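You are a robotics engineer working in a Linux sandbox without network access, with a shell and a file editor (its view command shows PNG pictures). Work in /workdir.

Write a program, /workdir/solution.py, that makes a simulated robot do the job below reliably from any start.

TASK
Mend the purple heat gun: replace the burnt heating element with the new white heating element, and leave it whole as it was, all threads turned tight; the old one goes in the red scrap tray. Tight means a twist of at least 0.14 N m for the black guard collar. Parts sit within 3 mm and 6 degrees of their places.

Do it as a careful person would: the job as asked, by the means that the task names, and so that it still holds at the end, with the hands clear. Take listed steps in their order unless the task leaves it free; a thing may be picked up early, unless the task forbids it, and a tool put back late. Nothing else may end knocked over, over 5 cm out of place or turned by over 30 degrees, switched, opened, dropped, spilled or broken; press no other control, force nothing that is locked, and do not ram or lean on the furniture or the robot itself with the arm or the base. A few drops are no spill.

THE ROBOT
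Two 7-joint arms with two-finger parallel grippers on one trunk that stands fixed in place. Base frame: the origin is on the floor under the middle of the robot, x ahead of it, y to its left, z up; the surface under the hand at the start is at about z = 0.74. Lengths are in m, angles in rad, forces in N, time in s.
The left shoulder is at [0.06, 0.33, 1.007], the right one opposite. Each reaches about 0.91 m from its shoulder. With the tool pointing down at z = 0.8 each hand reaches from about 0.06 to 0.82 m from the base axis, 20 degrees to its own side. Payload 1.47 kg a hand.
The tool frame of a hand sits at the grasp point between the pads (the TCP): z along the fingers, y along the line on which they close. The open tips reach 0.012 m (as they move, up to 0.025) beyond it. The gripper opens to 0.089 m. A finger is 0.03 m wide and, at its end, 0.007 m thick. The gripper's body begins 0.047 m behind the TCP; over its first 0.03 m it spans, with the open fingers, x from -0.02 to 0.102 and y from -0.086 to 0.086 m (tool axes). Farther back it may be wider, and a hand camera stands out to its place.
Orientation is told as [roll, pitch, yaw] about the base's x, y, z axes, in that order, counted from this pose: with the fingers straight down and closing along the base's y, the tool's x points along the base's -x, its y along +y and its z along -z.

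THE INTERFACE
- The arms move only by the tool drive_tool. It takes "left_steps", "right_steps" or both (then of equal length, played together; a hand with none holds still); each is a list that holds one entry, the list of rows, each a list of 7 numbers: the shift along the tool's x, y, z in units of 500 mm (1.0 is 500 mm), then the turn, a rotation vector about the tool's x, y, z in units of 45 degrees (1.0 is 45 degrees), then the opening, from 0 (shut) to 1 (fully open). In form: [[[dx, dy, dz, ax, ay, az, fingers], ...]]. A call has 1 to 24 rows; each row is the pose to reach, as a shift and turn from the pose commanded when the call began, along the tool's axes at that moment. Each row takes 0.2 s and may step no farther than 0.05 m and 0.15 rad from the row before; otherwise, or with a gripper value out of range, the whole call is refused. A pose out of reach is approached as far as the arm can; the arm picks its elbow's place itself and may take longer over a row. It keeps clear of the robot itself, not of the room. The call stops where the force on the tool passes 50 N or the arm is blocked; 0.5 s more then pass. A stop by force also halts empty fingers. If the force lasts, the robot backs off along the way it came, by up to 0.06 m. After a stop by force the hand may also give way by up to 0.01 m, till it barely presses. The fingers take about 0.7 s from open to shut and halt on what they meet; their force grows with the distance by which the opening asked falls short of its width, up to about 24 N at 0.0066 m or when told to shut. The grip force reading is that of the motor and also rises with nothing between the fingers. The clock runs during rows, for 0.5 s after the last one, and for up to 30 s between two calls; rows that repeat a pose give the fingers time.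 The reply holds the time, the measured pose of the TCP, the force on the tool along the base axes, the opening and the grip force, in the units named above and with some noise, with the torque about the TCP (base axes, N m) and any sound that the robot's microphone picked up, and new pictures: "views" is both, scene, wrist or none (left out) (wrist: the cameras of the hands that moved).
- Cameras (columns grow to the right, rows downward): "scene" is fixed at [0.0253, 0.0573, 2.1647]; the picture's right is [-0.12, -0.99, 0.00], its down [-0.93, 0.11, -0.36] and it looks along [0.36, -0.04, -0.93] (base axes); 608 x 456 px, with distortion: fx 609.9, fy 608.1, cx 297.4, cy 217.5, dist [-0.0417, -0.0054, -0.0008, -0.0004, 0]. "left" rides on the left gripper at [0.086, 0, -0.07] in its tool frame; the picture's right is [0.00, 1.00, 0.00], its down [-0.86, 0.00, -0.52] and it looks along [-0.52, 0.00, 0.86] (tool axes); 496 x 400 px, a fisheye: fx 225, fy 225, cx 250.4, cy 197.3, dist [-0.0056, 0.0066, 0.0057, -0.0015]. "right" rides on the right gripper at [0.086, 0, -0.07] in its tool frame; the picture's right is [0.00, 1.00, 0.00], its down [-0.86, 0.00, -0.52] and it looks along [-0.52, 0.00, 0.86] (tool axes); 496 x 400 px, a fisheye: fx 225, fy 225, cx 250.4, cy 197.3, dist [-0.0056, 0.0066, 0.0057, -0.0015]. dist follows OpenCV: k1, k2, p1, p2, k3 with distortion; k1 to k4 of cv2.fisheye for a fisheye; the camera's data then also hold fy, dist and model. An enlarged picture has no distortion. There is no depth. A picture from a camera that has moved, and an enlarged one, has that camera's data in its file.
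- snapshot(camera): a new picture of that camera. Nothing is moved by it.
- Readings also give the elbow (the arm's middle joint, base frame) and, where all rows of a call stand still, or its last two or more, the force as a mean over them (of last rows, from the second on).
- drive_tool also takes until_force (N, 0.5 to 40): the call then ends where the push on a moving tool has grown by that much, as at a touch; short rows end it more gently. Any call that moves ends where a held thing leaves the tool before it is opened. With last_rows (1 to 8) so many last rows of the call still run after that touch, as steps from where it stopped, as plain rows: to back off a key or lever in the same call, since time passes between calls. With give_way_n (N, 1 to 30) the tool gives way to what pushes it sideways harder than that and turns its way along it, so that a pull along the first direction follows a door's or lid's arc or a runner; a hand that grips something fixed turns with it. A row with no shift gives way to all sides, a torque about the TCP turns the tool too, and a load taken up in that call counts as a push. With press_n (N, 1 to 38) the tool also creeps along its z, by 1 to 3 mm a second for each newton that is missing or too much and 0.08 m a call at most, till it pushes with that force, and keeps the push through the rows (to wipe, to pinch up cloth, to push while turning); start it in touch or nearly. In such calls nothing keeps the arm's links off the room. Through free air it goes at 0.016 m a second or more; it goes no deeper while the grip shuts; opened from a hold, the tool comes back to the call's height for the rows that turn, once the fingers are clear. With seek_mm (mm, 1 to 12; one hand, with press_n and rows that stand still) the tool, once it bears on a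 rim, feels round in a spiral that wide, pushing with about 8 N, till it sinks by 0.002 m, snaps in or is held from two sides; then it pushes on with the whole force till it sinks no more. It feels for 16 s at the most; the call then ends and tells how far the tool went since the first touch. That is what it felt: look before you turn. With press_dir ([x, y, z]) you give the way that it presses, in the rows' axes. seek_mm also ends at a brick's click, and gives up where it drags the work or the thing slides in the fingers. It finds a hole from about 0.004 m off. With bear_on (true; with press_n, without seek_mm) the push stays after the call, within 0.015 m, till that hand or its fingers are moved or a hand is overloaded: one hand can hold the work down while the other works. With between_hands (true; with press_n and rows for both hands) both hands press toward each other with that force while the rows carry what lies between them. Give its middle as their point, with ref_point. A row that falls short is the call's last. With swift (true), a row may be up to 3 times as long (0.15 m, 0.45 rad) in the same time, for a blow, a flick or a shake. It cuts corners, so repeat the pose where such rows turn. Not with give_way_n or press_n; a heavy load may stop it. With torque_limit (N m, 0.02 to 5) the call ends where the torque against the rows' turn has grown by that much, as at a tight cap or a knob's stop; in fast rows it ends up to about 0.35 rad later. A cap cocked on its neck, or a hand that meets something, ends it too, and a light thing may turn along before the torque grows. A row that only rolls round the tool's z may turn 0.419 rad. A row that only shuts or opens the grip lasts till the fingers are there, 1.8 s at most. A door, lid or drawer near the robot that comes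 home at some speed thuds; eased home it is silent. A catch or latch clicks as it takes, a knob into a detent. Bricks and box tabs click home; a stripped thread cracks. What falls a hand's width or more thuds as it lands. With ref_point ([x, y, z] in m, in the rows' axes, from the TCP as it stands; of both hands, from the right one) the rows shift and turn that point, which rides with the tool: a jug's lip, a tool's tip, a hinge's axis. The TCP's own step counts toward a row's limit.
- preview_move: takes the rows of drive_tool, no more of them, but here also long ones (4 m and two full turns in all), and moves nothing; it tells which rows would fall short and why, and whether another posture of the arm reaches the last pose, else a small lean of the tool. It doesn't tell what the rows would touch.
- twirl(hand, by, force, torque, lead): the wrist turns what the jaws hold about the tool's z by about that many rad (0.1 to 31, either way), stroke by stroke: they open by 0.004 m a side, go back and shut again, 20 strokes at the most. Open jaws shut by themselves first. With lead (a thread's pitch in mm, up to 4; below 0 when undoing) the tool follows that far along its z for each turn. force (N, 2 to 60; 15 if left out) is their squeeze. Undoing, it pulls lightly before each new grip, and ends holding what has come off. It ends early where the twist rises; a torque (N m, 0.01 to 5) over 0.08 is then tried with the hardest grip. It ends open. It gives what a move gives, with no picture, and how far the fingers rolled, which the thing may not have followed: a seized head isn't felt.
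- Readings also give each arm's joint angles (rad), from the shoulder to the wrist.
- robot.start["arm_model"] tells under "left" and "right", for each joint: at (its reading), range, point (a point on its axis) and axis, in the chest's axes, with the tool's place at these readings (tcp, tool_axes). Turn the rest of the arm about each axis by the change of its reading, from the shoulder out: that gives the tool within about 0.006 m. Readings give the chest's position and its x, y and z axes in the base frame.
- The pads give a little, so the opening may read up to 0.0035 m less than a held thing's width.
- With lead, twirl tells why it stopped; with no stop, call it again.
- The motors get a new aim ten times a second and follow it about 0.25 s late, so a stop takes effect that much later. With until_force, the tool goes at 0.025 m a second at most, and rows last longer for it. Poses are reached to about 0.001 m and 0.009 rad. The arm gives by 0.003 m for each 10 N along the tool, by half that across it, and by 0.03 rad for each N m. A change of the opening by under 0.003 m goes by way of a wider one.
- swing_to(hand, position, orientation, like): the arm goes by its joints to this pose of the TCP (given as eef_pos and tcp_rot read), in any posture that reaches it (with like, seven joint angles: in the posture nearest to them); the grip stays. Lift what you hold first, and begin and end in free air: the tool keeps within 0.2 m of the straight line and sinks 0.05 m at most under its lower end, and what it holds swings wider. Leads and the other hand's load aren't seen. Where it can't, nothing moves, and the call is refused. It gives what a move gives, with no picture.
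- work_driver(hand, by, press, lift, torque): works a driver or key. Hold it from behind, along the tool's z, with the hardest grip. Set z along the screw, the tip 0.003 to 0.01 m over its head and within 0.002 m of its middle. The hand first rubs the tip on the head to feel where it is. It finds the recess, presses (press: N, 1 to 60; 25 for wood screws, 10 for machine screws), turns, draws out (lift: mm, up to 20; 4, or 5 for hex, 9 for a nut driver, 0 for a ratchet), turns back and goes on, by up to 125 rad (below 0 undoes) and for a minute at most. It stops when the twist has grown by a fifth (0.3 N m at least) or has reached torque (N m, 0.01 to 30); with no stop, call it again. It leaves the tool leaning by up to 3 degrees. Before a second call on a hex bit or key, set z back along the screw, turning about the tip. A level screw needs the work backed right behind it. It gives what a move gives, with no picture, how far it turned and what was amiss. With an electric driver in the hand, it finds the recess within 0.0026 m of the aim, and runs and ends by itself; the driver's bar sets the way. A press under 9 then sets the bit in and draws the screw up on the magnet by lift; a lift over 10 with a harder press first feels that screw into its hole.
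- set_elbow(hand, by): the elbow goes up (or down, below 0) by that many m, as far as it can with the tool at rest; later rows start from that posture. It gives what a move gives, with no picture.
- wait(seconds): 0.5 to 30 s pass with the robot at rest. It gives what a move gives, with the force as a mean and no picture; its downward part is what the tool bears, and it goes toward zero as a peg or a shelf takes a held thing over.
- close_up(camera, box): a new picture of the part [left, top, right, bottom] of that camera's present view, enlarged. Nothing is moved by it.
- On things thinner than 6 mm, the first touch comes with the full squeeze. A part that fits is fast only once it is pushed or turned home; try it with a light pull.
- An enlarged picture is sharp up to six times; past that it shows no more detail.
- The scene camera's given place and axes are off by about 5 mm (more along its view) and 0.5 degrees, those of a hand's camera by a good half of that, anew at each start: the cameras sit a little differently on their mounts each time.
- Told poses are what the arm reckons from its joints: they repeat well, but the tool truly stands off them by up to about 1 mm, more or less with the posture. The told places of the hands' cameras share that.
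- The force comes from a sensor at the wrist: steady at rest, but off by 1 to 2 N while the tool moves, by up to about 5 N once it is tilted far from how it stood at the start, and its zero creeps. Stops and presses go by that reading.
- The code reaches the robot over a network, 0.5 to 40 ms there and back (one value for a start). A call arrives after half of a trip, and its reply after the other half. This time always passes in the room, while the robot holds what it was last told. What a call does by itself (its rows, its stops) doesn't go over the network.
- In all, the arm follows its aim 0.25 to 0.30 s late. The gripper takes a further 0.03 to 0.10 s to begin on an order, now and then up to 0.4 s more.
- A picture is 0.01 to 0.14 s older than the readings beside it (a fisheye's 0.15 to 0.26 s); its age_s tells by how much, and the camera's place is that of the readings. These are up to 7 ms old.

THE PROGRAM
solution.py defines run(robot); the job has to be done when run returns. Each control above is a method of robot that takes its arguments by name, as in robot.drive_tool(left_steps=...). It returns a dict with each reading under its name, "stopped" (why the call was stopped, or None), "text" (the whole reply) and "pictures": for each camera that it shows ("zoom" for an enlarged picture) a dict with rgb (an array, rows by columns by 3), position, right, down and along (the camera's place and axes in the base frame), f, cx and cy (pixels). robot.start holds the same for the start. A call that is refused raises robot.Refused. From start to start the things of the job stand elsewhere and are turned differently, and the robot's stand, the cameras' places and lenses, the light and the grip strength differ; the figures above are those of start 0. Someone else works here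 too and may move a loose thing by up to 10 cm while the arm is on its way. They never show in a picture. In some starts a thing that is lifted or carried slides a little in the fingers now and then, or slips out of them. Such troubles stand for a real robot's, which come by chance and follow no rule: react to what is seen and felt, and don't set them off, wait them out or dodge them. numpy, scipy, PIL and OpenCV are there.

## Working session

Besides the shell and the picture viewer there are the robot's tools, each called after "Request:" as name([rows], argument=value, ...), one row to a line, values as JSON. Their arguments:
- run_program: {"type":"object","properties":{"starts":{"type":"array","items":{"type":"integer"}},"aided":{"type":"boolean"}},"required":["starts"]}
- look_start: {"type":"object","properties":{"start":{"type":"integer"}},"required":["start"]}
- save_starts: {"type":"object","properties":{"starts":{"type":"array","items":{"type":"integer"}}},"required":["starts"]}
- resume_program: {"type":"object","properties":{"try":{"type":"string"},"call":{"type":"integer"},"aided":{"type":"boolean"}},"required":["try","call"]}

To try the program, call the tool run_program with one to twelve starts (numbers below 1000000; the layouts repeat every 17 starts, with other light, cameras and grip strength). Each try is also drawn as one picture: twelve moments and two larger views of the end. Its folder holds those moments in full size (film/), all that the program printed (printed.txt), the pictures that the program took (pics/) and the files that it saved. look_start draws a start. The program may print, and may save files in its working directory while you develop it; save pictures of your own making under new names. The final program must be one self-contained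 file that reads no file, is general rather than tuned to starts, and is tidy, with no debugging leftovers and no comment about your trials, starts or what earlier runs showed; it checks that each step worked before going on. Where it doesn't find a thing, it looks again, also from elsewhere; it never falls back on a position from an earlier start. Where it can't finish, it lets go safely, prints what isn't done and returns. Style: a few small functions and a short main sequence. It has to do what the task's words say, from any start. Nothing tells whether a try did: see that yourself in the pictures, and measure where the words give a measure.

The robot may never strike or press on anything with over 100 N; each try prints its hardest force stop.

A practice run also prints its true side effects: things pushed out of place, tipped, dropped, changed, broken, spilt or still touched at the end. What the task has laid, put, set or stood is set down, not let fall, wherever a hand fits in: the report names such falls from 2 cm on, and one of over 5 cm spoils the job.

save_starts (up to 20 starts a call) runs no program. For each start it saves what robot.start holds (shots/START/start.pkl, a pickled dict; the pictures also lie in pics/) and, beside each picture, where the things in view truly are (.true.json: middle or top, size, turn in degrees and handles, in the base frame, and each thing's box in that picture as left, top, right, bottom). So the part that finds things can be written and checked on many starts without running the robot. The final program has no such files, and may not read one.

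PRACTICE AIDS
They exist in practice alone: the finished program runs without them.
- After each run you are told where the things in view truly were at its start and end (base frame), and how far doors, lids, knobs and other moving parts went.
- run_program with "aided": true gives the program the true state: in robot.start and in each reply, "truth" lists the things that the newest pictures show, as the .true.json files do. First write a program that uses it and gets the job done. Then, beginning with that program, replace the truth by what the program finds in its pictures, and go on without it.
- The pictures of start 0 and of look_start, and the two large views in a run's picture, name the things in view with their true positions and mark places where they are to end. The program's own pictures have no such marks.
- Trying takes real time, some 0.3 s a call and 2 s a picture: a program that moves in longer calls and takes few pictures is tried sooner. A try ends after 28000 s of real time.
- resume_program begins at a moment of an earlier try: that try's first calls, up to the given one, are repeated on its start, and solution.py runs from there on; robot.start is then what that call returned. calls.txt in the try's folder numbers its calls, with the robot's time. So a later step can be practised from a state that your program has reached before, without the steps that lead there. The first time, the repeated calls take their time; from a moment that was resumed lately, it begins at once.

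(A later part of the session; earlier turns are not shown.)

```bash
cd /workdir && wc -l dev/main.py dev/debug.py && cat dev/mk.sh && sed -n 1,420p dev/main.py
```

```text
 1052 dev/main.py
   95 dev/debug.py
 1147 total
#!/bin/bash
cd /workdir; cat dev/main.py dev/debug.py $@ > solution.py; python -c "import solution"
"""Mends the purple heat gun: collar and tube off, elements swapped, tube and collar back on.

Parts are found by fitting their outlines to enlarged pictures of the hand cameras. A pose is a
centre and a frame, whose z is the part's axis and whose y runs through an element's two pins.
A hand's frame is that of its roll, pitch and yaw: upright with the fingers down. A part is stood
up or laid down by taking it at one of the pitches OVER and UNDER and putting it at the other.
"""
import re
from collections import namedtuple
from dataclasses import dataclass

import cv2
import numpy as np
from scipy.spatial.transform import Rotation

UP = np.array([0.0, 0.0, 1.0])
TOOL_AXES = np.diag([-1.0, 1.0, -1.0])
UPRIGHT = np.eye(3)
LYING = Rotation.from_euler('y', -90, degrees=True).as_matrix()
OVER, UNDER = np.radians([55, -35])     # pitches with the camera over and under the fingers
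FULL_OPENING = 0.0888
TABLE = 0.74
SOCKET_TOP = TABLE + 0.130
CLEAR = TABLE + 0.272                   # at this height even a part that has slid clears the gun
REACH = 0.668                           # how far from its shoulder a hand gets at that height
HIGH = TABLE + 0.36                     # a hand at this height may swing freely
THREAD = 0.006                          # how far the collar is screwed down
CELL = 0.002
GRID = np.mgrid[0.1:0.9:CELL, -0.7:0.7:CELL, :1][..., 0].transpose(1, 2, 0)

Pose = namedtuple('Pose', 'centre frame')
Grip = namedtuple('Grip', 'merit hand pos angles')


class Trouble(Exception):
    """A step did not work out."""


def heading(angle):
    return np.array([np.cos(angle), np.sin(angle), 0.0])


def bearing(vector):
    return np.arctan2(vector[1], vector[0])


def wrap(angle, middle=0.0):
    return (angle - middle + np.pi) % (2 * np.pi) - np.pi + middle


def slope(rise, run):
    """The angle of a line, whichever way round it is taken."""
    return wrap(2 * np.arctan2(rise, run)) / 2


def frame_of(angles):
    return Rotation.from_euler('xyz', angles).as_matrix()


def at_height(point, z):
    return np.array([point[0], point[1], z])


def apart(a, b):
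    return np.linalg.norm((a - b)[:2])


def alike(angles, others, within):
    return abs(wrap(np.subtract(angles, others))).max() < within


def with_axis(frame, axis):
    """The frame, turned the shortest way till its z lies along an axis."""
    return Rotation.align_vectors([axis], [frame[:, 2]])[0].as_matrix() @ frame


def stance(frame):
    """1 for an upright part, 0 for a lying one and -1 for one that is upside down."""
    return int(np.sign(frame[2, 2]) * (abs(frame[2, 2]) > 0.7))


# ---------------------------------------------------------------- the parts

def arc(radius, height, start=-2.0, end=2.0, count=40, y=0.0, face=0):
    """Points of a circle round the axis (mm), in quarter turns from the side facing the camera.
    With face 1 or -1 they show only from above or from below."""
    return [(y, radius, height, start + (k + 0.5) / count * (end - start), 0, face)
            for k in range(count)]


def flanks(radius, low, high, count, y=0.0):
    """Points of a cylinder's two contour lines (mm)."""
    return [(y, radius, h, side, 1, 0) for side in (-1, 1) for h in np.linspace(low, high, count)]


def pin(y):
    return (flanks(1.75, -28.5, -22.5, 5, y) + arc(1.75, -19.3, -0.7, 0.7, 5, y, -1)
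            + arc(0.6, -30.5, -0.6, 0.6, 6, y, 1) + arc(0.7, -30.5, 1.4, 2.6, 6, y, -1))


def outline(*pieces):
    return np.array(sum(pieces, [])) * [1e-3, 1e-3, 1e-3, 1, 1, 1]


ELEMENT_EDGES = outline(
    *[arc(13, 4 * ring + h, -0.65, 0.65, 6) for ring in range(8) for h in (-7.25, -6.05)],
    pin(-6.5), pin(6.5), flanks(13, -18.5, 27, 12),
    arc(13, -19.3, -0.9, 0.9, 12), arc(13, -19.3, 1.1, 2.9, 8, face=-1),
    arc(11.4, 30.8, -0.9, 0.9, 10), arc(11.4, 30.8, 1.1, 2.9, 12, face=1))
TUBE_EDGES = outline(
    arc(15, 33, count=48, face=1), arc(16.5, 33, -1, 1, 16), arc(16.5, 33, 1, 3, 16, face=1),
    flanks(16.5, -12, 28, 8), arc(20.5, -31, -1, 1, 12),
    arc(20.5, -33, 1, 3, 16, face=-1), arc(15, -33, count=24, face=-1))
COLLAR_EDGES = outline(
    arc(26.6, -15, -0.9, 0.9, 24), arc(25.5, -3.5, -0.8, 0.8, 10), flanks(26.1, -13, 9, 5),
    arc(25.9, 10.8, 0.9, 1.5, 8, face=1), arc(25.9, 10.8, -1.5, -0.9, 8, face=1),
    arc(22, 15, -1, 1, 8), arc(22, 15, 1.5, 2.5, 10, face=1),
    arc(16.9, 15, -1, 1, 24, face=1), arc(16.9, 15, 1, 3, 8, face=1),
    arc(26.6, -15, 1, 3, 24, face=-1), arc(21, -15, count=24, face=-1))
SOCKET_EDGES = outline(
    arc(14.3, 0, count=48), arc(14.2, -3, -0.9, 0.9, 20), arc(20.6, -3.8, 1, 3, 24),
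    arc(2, 0, count=16, y=-6.5), arc(2, 0, count=16, y=6.5))


@dataclass(eq=False)
class Part:
    """A round part: its looks, its measures, and where it was last known to be."""
    name: str
    edges: np.ndarray
    width: float
    length: float
    seat: float                 # height of its centre in the whole gun
    hold: float = 0.0           # it is held so far above its centre
    pinned: bool = False
    least: float = 0.9          # the least score of a true fit
    blur: float = 0.15          # how far its edges are from true circles (mm)
    shades: tuple = (0, 9)      # its brightness as a share of the table's
    pose: Pose = None
    lost: bool = False

    def resting(self, point, frame):
        """The part's pose when it rests on a point, turned as a frame is."""
        x, y, z = frame[:, 2]
        return Pose(point + (abs(z) * self.length + np.hypot(x, y) * self.width) / 2 * UP, frame)

    def on_table(self, point, reach, way):
        """The guess and the span for the part in a stance, within a reach (mm) of a point."""
        point = at_height(point, TABLE + 0.002)
        if way:
            return self.resting(point, np.diag([1, way, way])), [reach, reach, 4, 0, 0, 0]
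        spin = 95 if self.pinned and reach < 20 else 0
        return self.resting(point, LYING), [4, reach, reach, 185, 5, spin]


# ---------------------------------------------------------------- seeing

def project(picture, points):
    v = (points - picture['position']) @ picture['axes'].T
    if picture.get('model') == 'fisheye':
        radius = np.hypot(v[..., 0], v[..., 1]) + 1e-9
        gain = np.arctan2(radius, v[..., 2]) / radius
    else:
        gain = 1 / np.maximum(v[..., 2], 1e-3)
    return picture['f'] * gain[..., None] * v[..., :2] + [picture['cx'], picture['cy']]


def sample(image, pixels):
    return cv2.remap(image, pixels.astype(np.float32), None, cv2.INTER_LINEAR)


def edge_field(picture, blur):
    """Cosine and sine of twice the direction of the edges, weighted by their local prominence."""
    image = cv2.GaussianBlur(picture['rgb'].astype(np.float32), (0, 0), 0.9)
    gradient = cv2.Scharr(image, -1, 1, 0) + 1j * cv2.Scharr(image, -1, 0, 1)
    twice, power = -(gradient ** 2).sum(2), (abs(gradient) ** 2).sum(2)
    around = cv2.GaussianBlur(power, (0, 0), 1.3 * blur + 1.5) + 6 * np.median(power) + 1
    weight = picture.get('mask', 1) / around
    return cv2.GaussianBlur(np.dstack([twice.real, twice.imag]), (0, 0), blur) * weight[..., None]


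def masked(picture, part, table_colour):
    """The picture with a mask that keeps only what is grey and about as bright as the part."""
    shade = cv2.GaussianBlur(picture['rgb'].astype(np.float32), (0, 0), 1) / table_colour
    low, high = shade.min(2), shade.max(2)
    mask = (low > 0.75 * high - 0.02) & (low >= part.shades[0]) & (high < part.shades[1])
    spread = cv2.erode if part.shades[0] else cv2.dilate
    return dict(picture, mask=spread(mask.astype(np.uint8), np.ones((7, 7), np.uint8)))


def drawn(picture, edges, centres, frames):
    """Where an outline's points show for each pose, their directions, and which of them show."""
    y, radius, height, quarters, lengthwise, face = edges.T
    eye = np.einsum('nji,nj->in', frames, picture['position'] - centres)[..., None]
    graze = np.arccos(np.minimum(1, radius / np.hypot(eye[0], eye[1] - y)))
    angle = np.arctan2(eye[1] - y, eye[0]) + quarters * np.where(lengthwise, graze, np.pi / 2)
    cos, sin = np.cos(angle), np.sin(angle)
    points = np.stack([radius * cos, y + radius * sin, height + 0 * cos], -1)
    along = np.stack([(lengthwise - 1) * sin, (1 - lengthwise) * cos, lengthwise + 0 * cos], -1)
    here, next_to = (project(picture, centres[:, None] + p @ frames.transpose(0, 2, 1))
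                     for p in (points, points + 1e-4 * along))
    step = next_to - here
    shows = face * (eye[2] - height) >= 0.2 * abs(face) * np.hypot(eye[0], eye[1])
    return here, np.arctan2(step[..., 1], step[..., 0]), shows


def agreement(picture, field, edges, centres, frames):
    pixels, direction, shows = drawn(picture, edges, centres, frames)
    found = sample(field, pixels)
    agrees = found[..., 0] * np.cos(2 * direction) + found[..., 1] * np.sin(2 * direction)
    return (agrees * shows).sum(1) / shows.sum(1)


def fit(picture, part, guess, span, mesh=2.5, starts=3):
    """Likely poses of a part, as (score, pose), refined from the best of a grid. Span is how far
    it may be from the guess along the guess's x, y, z (mm) and round them (degrees)."""
    unit = np.array([1e-3] * 3 + [np.pi / 180] * 3)
    span, step = span * unit, np.array([mesh] * 3 + [3 * mesh] * 2 + [30]) * unit
    pixels_per_mm = picture['f'] / np.linalg.norm(guess.centre - picture['position']) / 1000
    fields = [edge_field(picture, max(0.7, blur * pixels_per_mm))
              for blur in np.geomspace(0.4 * mesh, part.blur, 4)]

    def poses(q):
        return (guess.centre + q[:, :3] @ guess.frame.T,
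                guess.frame @ Rotation.from_euler('XYZ', q[:, 3:]).as_matrix())

    def ranked(q, field, edges):
        scores = [agreement(picture, field, edges, *poses(batch))
                  for batch in np.array_split(q, len(q) // 2000 + 1)]
        return q[np.argsort(-np.concatenate(scores))]

    ticks = [np.arange(-(s // d), s // d + 1) * d for s, d in zip(span, step)]
    grid = ranked(np.stack(np.meshgrid(*ticks), -1).reshape(-1, 6), fields[0], part.edges[::5])
    random, found = np.random.default_rng(0), []
    while len(grid) and len(found) < starts:
        q, spread = grid[0], np.diag(np.minimum(span, step)) ** 2
        grid = grid[(abs(grid - q) > np.maximum(1.5 * step, span / 6)).any(1)]
        for level in range(16):
            tries = np.clip(random.multivariate_normal(q, spread, 300), -span, span)
            best = ranked(tries, fields[level // 4], part.edges)[:30]
            q, spread = best.mean(0), 0.3 * spread + 1.2 * np.cov(best.T)
        centres, frames = poses(q[None])
        score = agreement(picture, fields[-1], part.edges, centres, frames)[0]
        found.append((score, Pose(centres[0], frames[0])))
    return found


def best_fits(picture, part, guesses, **options):
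    found = [item for guess in guesses for item in fit(picture, part, *guess, **options)]
    return sorted(found, key=lambda item: -item[0])


def is_purple(red, green, blue):
    return (blue > 1.35 * green + 5) & (red > 1.1 * green)


def is_red(red, green, blue):
    return (red > 2.2 * green + 10) & (red > 2.2 * blue + 10) & (green < 1.35 * blue + 5)


def is_vivid(*channels):
    return np.min(channels, 0) < 0.76 * np.max(channels, 0) - 8


def cells(picture, coloured, z):
    """Which cells of the GRID show in a colour, seen on the plane at height z."""
    colours = sample(cv2.GaussianBlur(picture['rgb'], (0, 0), 1), project(picture, GRID + z * UP))
    return coloured(*colours.astype(float).transpose(2, 0, 1))


def patch(picture, coloured, z):
    """Area and middle of the largest patch of a colour, seen on the plane at height z."""
    mask = cells(picture, coloured, z)
    count, labels = cv2.connectedComponents(cv2.dilate(mask.astype(np.uint8), None, iterations=4))
    if count < 2:
        return 0.0, None
    inside = GRID[(labels == np.bincount(labels[mask]).argmax()) & mask]
    middle = cv2.minAreaRect(inside[:, :2].astype(np.float32))[0]
    return len(inside) * CELL ** 2, at_height(middle, z)


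def low_things(picture, table_colour):
    """The coloured things that stand on the table, as thin posts (x, y, radius, top)."""
    picture, top = dict(picture, rgb=picture['rgb'] * 160.0 / table_colour), TABLE + 0.018
    covered = cells(picture, is_vivid, TABLE + 0.002) & cells(picture, is_vivid, top - 0.002)
    return [(x, y, CELL / 2, top) for x, y, _ in GRID[covered]]


# ---------------------------------------------------------------- one hand

def clearance(pos, angles, opening, posts):
    """How far a gripper, taken as spheres (x, y, z, radius), keeps off upright posts."""
    finger = [(x, 0.004, -0.018, 0.004) for x in (-0.011, -0.004, 0.004, 0.011)]
    finger += [(0, 0.003, 0.002, 0.012), (0, 0.012, 0.024, 0.016), (0, 0.02, 0.055, 0.024)]
    spheres = [(x, side * (opening / 2 + y), z, r) for x, y, z, r in finger for side in (-1, 1)]
    spheres += [(0, y, z, 0.04) for y in (-0.02, 0.02) for z in (0.085, 0.13, 0.175)]
    spheres, posts = np.array(spheres + [(-0.08, 0, 0.08, 0.035)]), np.array(posts)
    centres = (pos + spheres[:, :3] @ frame_of(angles).T)[:, None]
    beside = np.linalg.norm(centres[..., :2] - posts[:, :2], axis=2) - posts[:, 2]
    return (np.maximum(beside, centres[..., 2] - posts[:, 3]) - spheres[:, 3:]).min()


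class Hand:
    """An arm with its gripper and its camera."""

    def __init__(self, robot, side, sounds):
        self.robot, self.side = robot, side
        self.sounds = sounds        # the snaps and pops of the socket that were heard so far
        self.sign = 1 if side == 'left' else -1
        self.shoulder = np.array([0.06, 0.33 * self.sign, 1.007])
        self.part = None            # what it holds
        self.hold = None            # the pose of that in the hand's frame
        self.picture = None         # the last one in which it looked for a part
        self.camera_error = np.zeros(6)
        self.note(robot.wait(seconds=0.5))
        self.grip = self.opening
        self.mount = self.snapshot()
        self.mount['position'] = (self.mount['position'] - self.pos) @ self.frame
        self.mount['axes'] = self.mount['axes'] @ self.frame

    def note(self, reply):
        """Takes in a reply, checks the hold, and returns why the call was stopped."""
        self.pos, self.angles, self.joints = (
            np.array(reply[f'{self.side}_{key}'], float)
            for key in ('eef_pos', 'tcp_rot', 'joint angles'))
        self.opening = reply[f'{self.side}_opening']
        self.angles[2] = wrap(self.angles[2], self.yaw_at(self.pos, self.joints[6] + np.pi))
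        self.frame = frame_of(self.angles)
        self.load = -reply[f'{self.side}_contact_force'][2]
        self.sounds += re.findall(r'\b(?:snap|pop)\b', reply['text'])
        if self.part:
            self.part.pose = Pose(self.pos + self.frame @ self.hold.centre,
                                  self.frame @ self.hold.frame)
            if self.opening < self.part.width - 0.006:
                part, self.part = self.part, None
                raise lose(part, 'slipped out of the fingers')
        return reply['stopped'] or ''

    def latched(self):
        return self.sounds[-1:] == ['snap']

    def yaw_at(self, point, turned=0.6):
        """The yaw at a point, turned so far from where the camera is toward the shoulder."""
        return bearing(point - self.shoulder) + self.sign * turned

    def unwound(self, yaw, point):
        """The yaw, counted so that the last joint gets there without passing its stop."""
        if abs(wrap(yaw - self.angles[2])) < 0.3:
            return wrap(yaw, self.angles[2])
        return wrap(yaw, self.yaw_at(point, np.pi - 0.35))

    def drawn_in(self, point, reach, z):
        """The point at height z, drawn in to within a reach of the shoulder."""
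        share = min(1, reach / apart(point, self.shoulder))
        return at_height(self.shoulder + share * (point - self.shoulder), z)

    def drive(self, poses, **options):
        """Goes through poses (position, angles), and returns whether until_force ended that."""
        rows = [self.row(*pose) for pose in poses]
        stopped = self.note(self.robot.drive_tool(**{f'{self.side}_steps': [rows]}, **options))
        if stopped and 'until_force' not in options:
            raise Trouble(f'the {self.side} hand was stopped: {stopped}')
        return bool(stopped)

    def go(self, pos=None, angles=None, step=0.03, rest=1, **options):
        """Moves in a straight line, and returns whether until_force ended the move."""
        pos = self.pos if pos is None else pos
        angles = np.array(self.angles if angles is None else angles, float)
        angles[2] = self.unwound(angles[2], pos)
        for _ in range(5):
            shift, turn = pos - self.pos, angles - self.angles
            count = int(max(np.linalg.norm(shift) / step, np.linalg.norm(turn) / 0.12)) + 1
            shares = np.minimum(1, np.arange(1, count + rest + 1) / count)[:24]
            if self.drive([(self.pos + s * shift, self.angles + s * turn) for s in shares], **options):
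                return True
            if count + rest <= 24:
                break
        short = np.linalg.norm(pos - self.pos) > 0.006 or abs(angles - self.angles).max() > 0.06
        if short and rest:
            raise Trouble(f'the {self.side} hand does not reach {pos.round(3)}')
        return False

    def row(self, pos, angles):
        shift = (pos - self.pos) @ self.frame @ TOOL_AXES
        turn = Rotation.from_matrix(self.frame.T @ frame_of(angles)).as_rotvec() @ TOOL_AXES
        return [*map(float, shift / 0.5), *map(float, turn / (np.pi / 4)),
                float(min(1, self.grip / FULL_OPENING))]

    def settle(self, pos, angles):
        for _ in range(3):
            self.go(pos, angles, step=0.015)
            if apart(pos, self.pos) < 0.0004:
                break

    def touch(self, depth, force=2.5):
        """Sinks slowly, and returns whether it met something."""
        return self.go(self.pos - depth * UP, step=0.002, rest=0, until_force=force)

    def lower(self, pos, angles=None):
        """Comes down gently through what should be free air."""
        if self.go(pos, angles, step=0.01, until_force=7):
            raise Trouble(f'something is in the way of the {self.side} hand')

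    def rise(self):
        if self.pos[2] < CLEAR - 0.005:
            self.go(at_height(self.pos, min(CLEAR, self.pos[2] + 0.03)), step=0.006, rest=0)
            self.go(self.drawn_in(self.pos, REACH, CLEAR), rest=0,
                    step=0.012 if self.pos[2] > SOCKET_TOP else 0.03)

    def swing(self, pos, yaw):
        """Swings by the joints to high over a point, which also sets the elbow straight. Where
        the arm finds no way for that, it goes there in a straight line."""
        self.go(self.drawn_in(self.pos, 0.45, HIGH), step=0.045, rest=0)
        ahead, pos = self.yaw_at(pos, 0), self.drawn_in(pos, 0.45, HIGH)
        like = np.array([-self.sign * ahead, 0, 0, 1.7, 0, 1.5,
                         wrap(self.sign * (yaw - ahead) - np.pi, -0.35)])
        try:
            self.note(self.robot.swing_to(hand=self.side, position=pos.tolist(),
                                          orientation=[0, 0, float(wrap(yaw))], like=like.tolist()))
        except self.robot.Refused:
            self.go(pos, [0, 0, yaw], step=0.04, rest=0)
```

```bash
cd /workdir && sed -n 420,760p dev/main.py
```

```text
            self.go(pos, [0, 0, yaw], step=0.04, rest=0)

    def travel(self, pos, angles):
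        """Goes up, across and down to a pose."""
        if apart(pos, self.pos) > 0.01 or not alike(angles, self.angles, 0.2):
            self.rise()
            turn = abs(self.unwound(angles[2], pos) - self.angles[2])
            if turn > 1.8 or abs(self.joints[2]) > 0.7 or apart(pos, self.pos) > 0.46:
                self.swing(pos, angles[2])
            self.go(self.drawn_in(pos, REACH, max(CLEAR, pos[2])), angles, step=0.04)
        if np.linalg.norm(pos - self.pos) > 0.003:
            self.lower(pos, angles)

    def home(self):
        spot = np.array([0.32, 0.42 * self.sign, HIGH])
        if np.linalg.norm(self.pos - spot) > 0.02:
            self.rise()
            self.swing(spot, self.yaw_at(spot))

    def fingers(self, opening):
        self.grip = opening
        self.go()

    def take_up(self, part):
        """Counts a part as held, if the fingers are as wide as it is."""
        if abs(self.opening - part.width) > 0.004:
            raise lose(part, 'is not between the fingers')
        self.part, self.grip = part, 0
        self.hold = Pose((part.pose.centre - self.pos) @ self.frame, self.frame.T @ part.pose.frame)

    def grasp(self, part, pos):
        part.lost = True
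        self.lower(pos)
        self.fingers(0)
        self.take_up(part)
        part.lost = False

    def draw_off(self, load):
        """Lifts the held part off the gun, unless the gun's weight comes up with it.
        An element is rocked, which frees it from its catch."""
        part, pos = self.part, self.pos
        tilts = np.array([1, 0, -1, 0] * 4 + [0, 0]) * 0.04 * part.pinned
        self.drive([(pos + min(k, 16) * 0.0005 * UP, self.angles + [0, tilt, 0])
                    for k, tilt in enumerate(tilts, 1)])
        if self.load < load + 3:
            self.go(pos + 0.016 * UP, step=0.007, rest=2)
        if self.load >= load + 3:
            self.go(pos, step=0.003)
            self.release(0.018)
            raise Trouble(f'the {part.name} sticks in the gun')

    def release(self, gap):
        part, self.part = self.part, None
        self.fingers(part.width + gap)

    def twirl(self, **how):
        stopped = self.note(self.robot.twirl(hand=self.side, **how))
        self.grip = self.opening
        return stopped

    def corrected(self, picture):
        """The picture, with the camera's place put right."""
        shift, turn = self.camera_error.reshape(2, 3) @ self.frame.T
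        axes = Rotation.from_rotvec(turn).apply([picture[key] for key in ('right', 'down', 'along')])
        return dict(picture, position=picture['position'] + shift, axes=axes)

    def snapshot(self):
        return self.corrected(self.robot.snapshot(camera=self.side)['pictures'][self.side])

    def close_up(self, point, radius):
        point = (point - self.pos) @ self.frame
        half = max(42, self.mount['f'] * radius / np.linalg.norm(point - self.mount['position']))
        size = np.array(self.mount['rgb'].shape[1::-1])
        half = min(half, size.min() / 2)
        middle = np.clip(project(self.mount, point), half, size - half)
        box = [int(edge) for edge in (*(middle - half), *(middle + half))]
        return self.corrected(self.robot.close_up(camera=self.side, box=box)['pictures']['zoom'])

    def see(self, part, *guesses, table_colour=None, **options):
        """Looks for a part about guesses (pose and span), and returns whether it is there.
        A held part's spin is taken to be as before where its pins don't tell it."""
        pose, span = guesses[0]
        self.picture = picture = self.close_up(pose.centre, 0.038 + np.median(span[:3]) / 1000)
        if table_colour is not None:
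            picture = masked(picture, part, table_colour)
        score, (centre, frame) = best_fits(picture, part, guesses, **options)[0]
        if score < part.least * (0.8 if part is self.part else 1):
            return False
        eye = picture['position'] - centre
        hidden = eye @ frame[:, 2] > 0.45 * np.linalg.norm(eye)
        if part.pose and (hidden and part.pinned or part is self.part and not span[5]):
            frame = with_axis(part.pose.frame, frame[:, 2])
        part.pose, part.lost = Pose(centre, frame), False
        return True

    def measure_hold(self):
        """Looks how far the part has slid and swung in the fingers, and returns whether it shows."""
        part = self.part
        sunk = Pose(part.pose.centre - 0.014 * UP, with_axis(self.frame, part.pose.frame[:, 2]))
        seen = (self.see(part, (sunk, [32, 3, 28, 3, 60, 0]), (part.pose, [4, 4, 4, 4, 4, 0]),
                         mesh=3.5, starts=8)
                and self.see(part, (part.pose, [4, 4, 6, 6, 6, 35 * part.pinned]), starts=4))
        if seen:
            self.take_up(part)
        return seen

    def pose_for(self, goal):
        """The hand's position and angles that bring the held part to a pose."""
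        frame = goal.frame @ self.hold.frame.T
        return goal.centre - frame @ self.hold.centre, Rotation.from_matrix(frame).as_euler('xyz')

    def resting_pose(self, point):
        """The hand's position and angles that put the held part on a point: a tube or collar
        upright if it can be, else lying with its lower end to the left and any pins level."""
        _, pins, axis = self.hold.frame.T
        lean = np.arctan2(axis[0], axis[2])
        pitch = min(1.1, wrap(np.pi - 2 * lean, 2.0) / 2)
        if -0.9 < lean < 0.75 and not self.part.pinned:
            angles = [0, -lean, 0.2 * self.sign]
        elif pitch < 0.3:
            angles = [-rolled(self.part, pins), pitch, -np.pi / 2 * np.sign(axis[0])]
        else:
            angles = [0, pitch, np.pi / 2 * self.sign]
        frame = frame_of(angles)
        centre = self.part.resting(point, frame @ self.hold.frame).centre
        return centre - frame @ self.hold.centre, angles

    def set_down(self, point):
        """Puts the held part down on a point by touch, and lets go without rolling it."""
        part, depth = self.part, 0.08
        self.travel(*self.resting_pose(point + 0.065 * UP))
        seen = self.measure_hold()
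        if seen:
            (pos, angles), depth = self.resting_pose(point + 0.02 * UP), 0.036
            (self.lower if alike(angles, self.angles, 0.8) else self.travel)(pos, angles)
        if not self.touch(depth):
            raise Trouble(f'there is nothing to set the {part.name} on')
        lying = not stance(part.pose.frame)
        self.release(0.0035 if lying else 0.018)
        self.go(rest=4 * lying)
        self.go(self.pos + 0.016 * UP, step=0.003, rest=0)
        self.go(self.pos + 0.04 * UP)
        part.lost = not seen

    def rub(self):
        """Rubs the held part round a small spiral under a light push, and returns whether it sank."""
        start, angles = self.pos, self.angles
        spiral = [start + 0.001 * s * heading(14 * s) for s in np.sqrt(np.arange(1, 25) / 24)]
        for points in np.split(np.array(spiral), 4):
            self.drive([(at_height(point, self.pos[2]), angles) for point in points],
                       press_n=3, press_dir=(-UP @ self.frame @ TOOL_AXES).tolist())
            if self.pos[2] < start[2] - 0.0015:
                return True
        return False

    def sink(self, z):
        """Feels its way down to a height, and returns whether it got there."""
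        slack = 0.006 if self.part.pinned else 0.002
        for _ in range(4):
            self.touch(self.pos[2] - z + 0.004, 3.5)
            if self.pos[2] < z + slack or self.part.pinned and self.latched():
                return True
            if not self.rub():
                break
        return False

    def insert(self, goal, entry):
        """Lowers the held part by its entry depth to its seat. Where it stays on an edge, it is
        lifted and tried a little aside."""
        aims = [radius * heading(2 * np.pi * k / count)
                for radius, count in ((0, 1), (0.0012, 6), (0.0023, 8)) for k in range(count)]
        for count in (7, 15):
            if not self.measure_hold():
                break
            pos, angles = self.pose_for(goal)
            z = pos[2] + entry + 0.003
            for aim in aims[:count]:
                self.settle(at_height(pos + aim, z), angles)
                if self.sink(pos[2]):
                    return
                z = self.pos[2] + 0.003
                self.go(at_height(self.pos, z), rest=0)
            self.go(at_height(self.pos, pos[2] + entry + 0.012), step=0.01)
        raise Trouble(f'the {self.part.name} does not go in')


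def rolled(part, pins):
    """How far the fingers roll with an element's pins, which is not at all if those lie level."""
    tilt = slope(pins[2], pins[1])
    return 0.28 * np.sign(tilt) * (part.pinned and abs(tilt) > 0.35)


def lose(part, why):
    """Marks a part as to be looked for, and returns the trouble to raise."""
    part.lost = True
    return Trouble(f'the {part.name} {why}')


# ---------------------------------------------------------------- the bench

class Bench:
    """The two hands and the things on the table: finding, taking and parking them."""

    def __init__(self, robot):
        sounds = []
        self.left, self.right = Hand(robot, 'left', sounds), Hand(robot, 'right', sounds)
        self.hands = self.left, self.right
        element = dict(edges=ELEMENT_EDGES, width=0.026, length=0.061, seat=SOCKET_TOP + 0.0195,
                       hold=0.012, pinned=True, least=0.62)
        self.parts = self.collar, self.tube, self.old, self.new = (
            Part('collar', COLLAR_EDGES, 0.051, 0.030, SOCKET_TOP, hold=0.003, least=0.66,
                 blur=0.35, shades=(0, 0.5)),
            Part('tube', TUBE_EDGES, 0.0325, 0.066, SOCKET_TOP + 0.029, least=1.0),
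            Part('burnt element', shades=(0, 0.5), **element),
            Part('white element', shades=(0.42, 9), **element))
        self.socket = Part('socket', SOCKET_EDGES, 0.029, 0.003, SOCKET_TOP)
        self.gun = self.handle = self.tray = None
        self.fitter = None          # the hand that works over the gun
        self.clutter = []           # low things round the part that was found last
        self.blocked = []           # spots where a part could not be put down
        self.failed = []            # grips that did not work

    def use(self, hand):
        """Sends the other hand out of the way."""
        (self.left if hand is self.right else self.right).home()
        return hand

    def nearest(self, point):
        return min(self.hands, key=lambda hand: apart(point, hand.shoulder))

    def seated(self, part, above=0.0):
        return Pose(at_height(self.gun, part.seat + above), UPRIGHT)

    def on_gun(self, part):
        return apart(part.pose.centre, self.gun) < 0.03 and part.pose.centre[2] > SOCKET_TOP - 0.01

    def others(self, part):
        return [other.pose.centre for other in self.parts if other is not part and other.pose]

    def along_gun(self):
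        return [self.gun + along * self.handle for along in np.arange(0, 0.13, 0.02)]

    def find_colour(self, name, coloured, z):
        for lookout in (None, (0.36, 0.15), (0.45, 0.35), (0.3, 0.3)):
            for hand in self.hands if lookout else ():
                spot = np.array([lookout[0], lookout[1] * hand.sign, HIGH])
                hand.travel(spot, [0, 0, 0.3 * hand.sign])
            area, middle = max((patch(hand.snapshot(), coloured, z) for hand in self.hands),
                               key=lambda found: found[0])
            if area > 0.003:
                return middle
        raise Trouble(f'the {name} is not to be seen')

    def find_nozzle(self):
        self.gun = body = self.find_colour('heat gun', is_purple, TABLE + 0.07)
        hand = self.use(self.nearest(body))
        for shift in ((-0.09, 0.03), (-0.05, -0.06), (-0.15, 0.1)):
            spot = hand.drawn_in(body + [*shift, 0], 0.56, HIGH)
            hand.travel(spot, [0, 0, hand.yaw_at(spot, 0.4)])
            wide = self.seated(self.tube), [110, 110, 4, 0, 0, 0]
            if hand.see(self.tube, wide, mesh=4, starts=6):
                self.gun = self.tube.pose.centre
                self.handle = heading(bearing(body - self.gun))
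                self.fitter = self.nearest(self.gun)
                return
        raise Trouble('the nozzle is not to be seen')

    def calibrate(self, hand):
        """The nozzle stands still: how it seems to move from view to view is the camera's error."""
        rim = at_height(self.gun, self.tube.seat + 0.033)
        views = [(rim + 0.045 * UP, [0, 0, yaw]) for yaw in hand.yaw_at(rim, np.array([3.8, 2.2, 0.6]))
                 if apart(rim, hand.shoulder) < REACH]
        views += [(rim + 0.02 * heading(yaw) + 0.085 * UP, [0, UNDER, yaw])
                  for yaw in hand.yaw_at(rim, np.array([0.3, 0.8, 1.3]))]
        hand.camera_error = np.zeros(6)
        self.use(hand).travel(*views[0])
        terms = [np.diag([0, 0, 0.8] + [0.13] * 3 + [0.08] * 3)]
        values = [terms[0][:, 2] * rim[2]]
        for view in views:
            hand.go(*view, rest=2)
            if hand.see(self.tube, (self.seated(self.tube), [12, 12, 12, 0, 0, 0])):
                seen = self.tube.pose.centre + 0.033 * UP
                ray = seen - hand.pos - hand.frame @ hand.mount['position']
                terms.append(np.hstack([UPRIGHT, -hand.frame, np.cross(UPRIGHT, ray) @ hand.frame]))
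                values.append(seen)
        if len(values) < 4:
            raise Trouble('the nozzle does not show from close by')
        solved = np.linalg.lstsq(np.vstack(terms), np.concatenate(values), rcond=None)[0]
        self.gun, hand.camera_error = solved[:3], solved[3:]

    def over_gun(self, z=CLEAR):
        hand = self.use(self.fitter)
        hand.travel(at_height(self.gun, z), [0, 0, hand.yaw_at(self.gun)])
        return hand

    def sight(self, part):
        """Checks from above that a part is seated on the gun, and takes the gun's place from it."""
        hand = self.over_gun(CLEAR - 0.035)
        seen = hand.see(part, (self.seated(part), [8, 8, 0 if part.pinned else 8, 0, 0, 0]))
        if not seen or abs(part.pose.centre[2] - part.seat) > 0.0025:
            raise lose(part, 'is not in its seat')
        self.gun = part.pose.centre
        return hand

    def fell_back(self, part):
        """Looks whether a part that got lost over the gun has stayed on it."""
        if not self.on_gun(part) or part.pinned and self.on_gun(self.tube):
            return False
        hand = self.over_gun()
        if part.pinned:
            return (not hand.see(self.socket, (self.seated(self.socket), [6, 6, 3, 0, 0, 20]))
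                    and hand.see(part, (self.seated(part), [8, 8, 0, 0, 0, 0])))
        return hand.see(part, (self.seated(part, 0.032), [12, 12, 40, 25, 25, 0]), mesh=4, starts=6)

    def search(self, part):
        """Looks for a lost part, beginning where it was last."""
        part.lost = True
        if part.pose and self.fell_back(part):
            return
        last = part.pose.centre if part.pose else self.gun + [-0.12, 0.1, 0]
        tiles = [np.array([self.gun[0] + x, y, 0]) for x in (-0.16, 0.06)
                 for y in (-0.36, -0.12, 0.12, 0.36)]
        tiles.sort(key=lambda tile: apart(tile, last) + 0.2 * (tile[1] * last[1] < 0))
        for turned in (0.6, 2.6):
            for tile in [last] + tiles:
                hand = self.use(self.nearest(tile))
                spot = hand.drawn_in(tile, 0.61, CLEAR + 0.013)
                hand.travel(spot, [0, 0, hand.yaw_at(spot, turned)])
                if self.spy(hand, part, tile):
                    return
        raise Trouble(f'the {part.name} is not to be seen')

    def spy(self, hand, part, tile):
        """Picks the likeliest places from a wide picture, and looks closely at each."""
        ways = (0, -1) if part.pinned else (1, 0, -1)
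        picture = hand.close_up(at_height(tile, TABLE), 0.155)
        colour = np.percentile(picture['rgb'], 80, axis=(0, 1))
        guesses = [part.on_table(tile, 135, way) for way in ways]
        tried = []
        for score, pose in best_fits(masked(picture, part, colour), part, guesses, mesh=5, starts=8):
            taken = tried + self.others(part) + self.along_gun()
```

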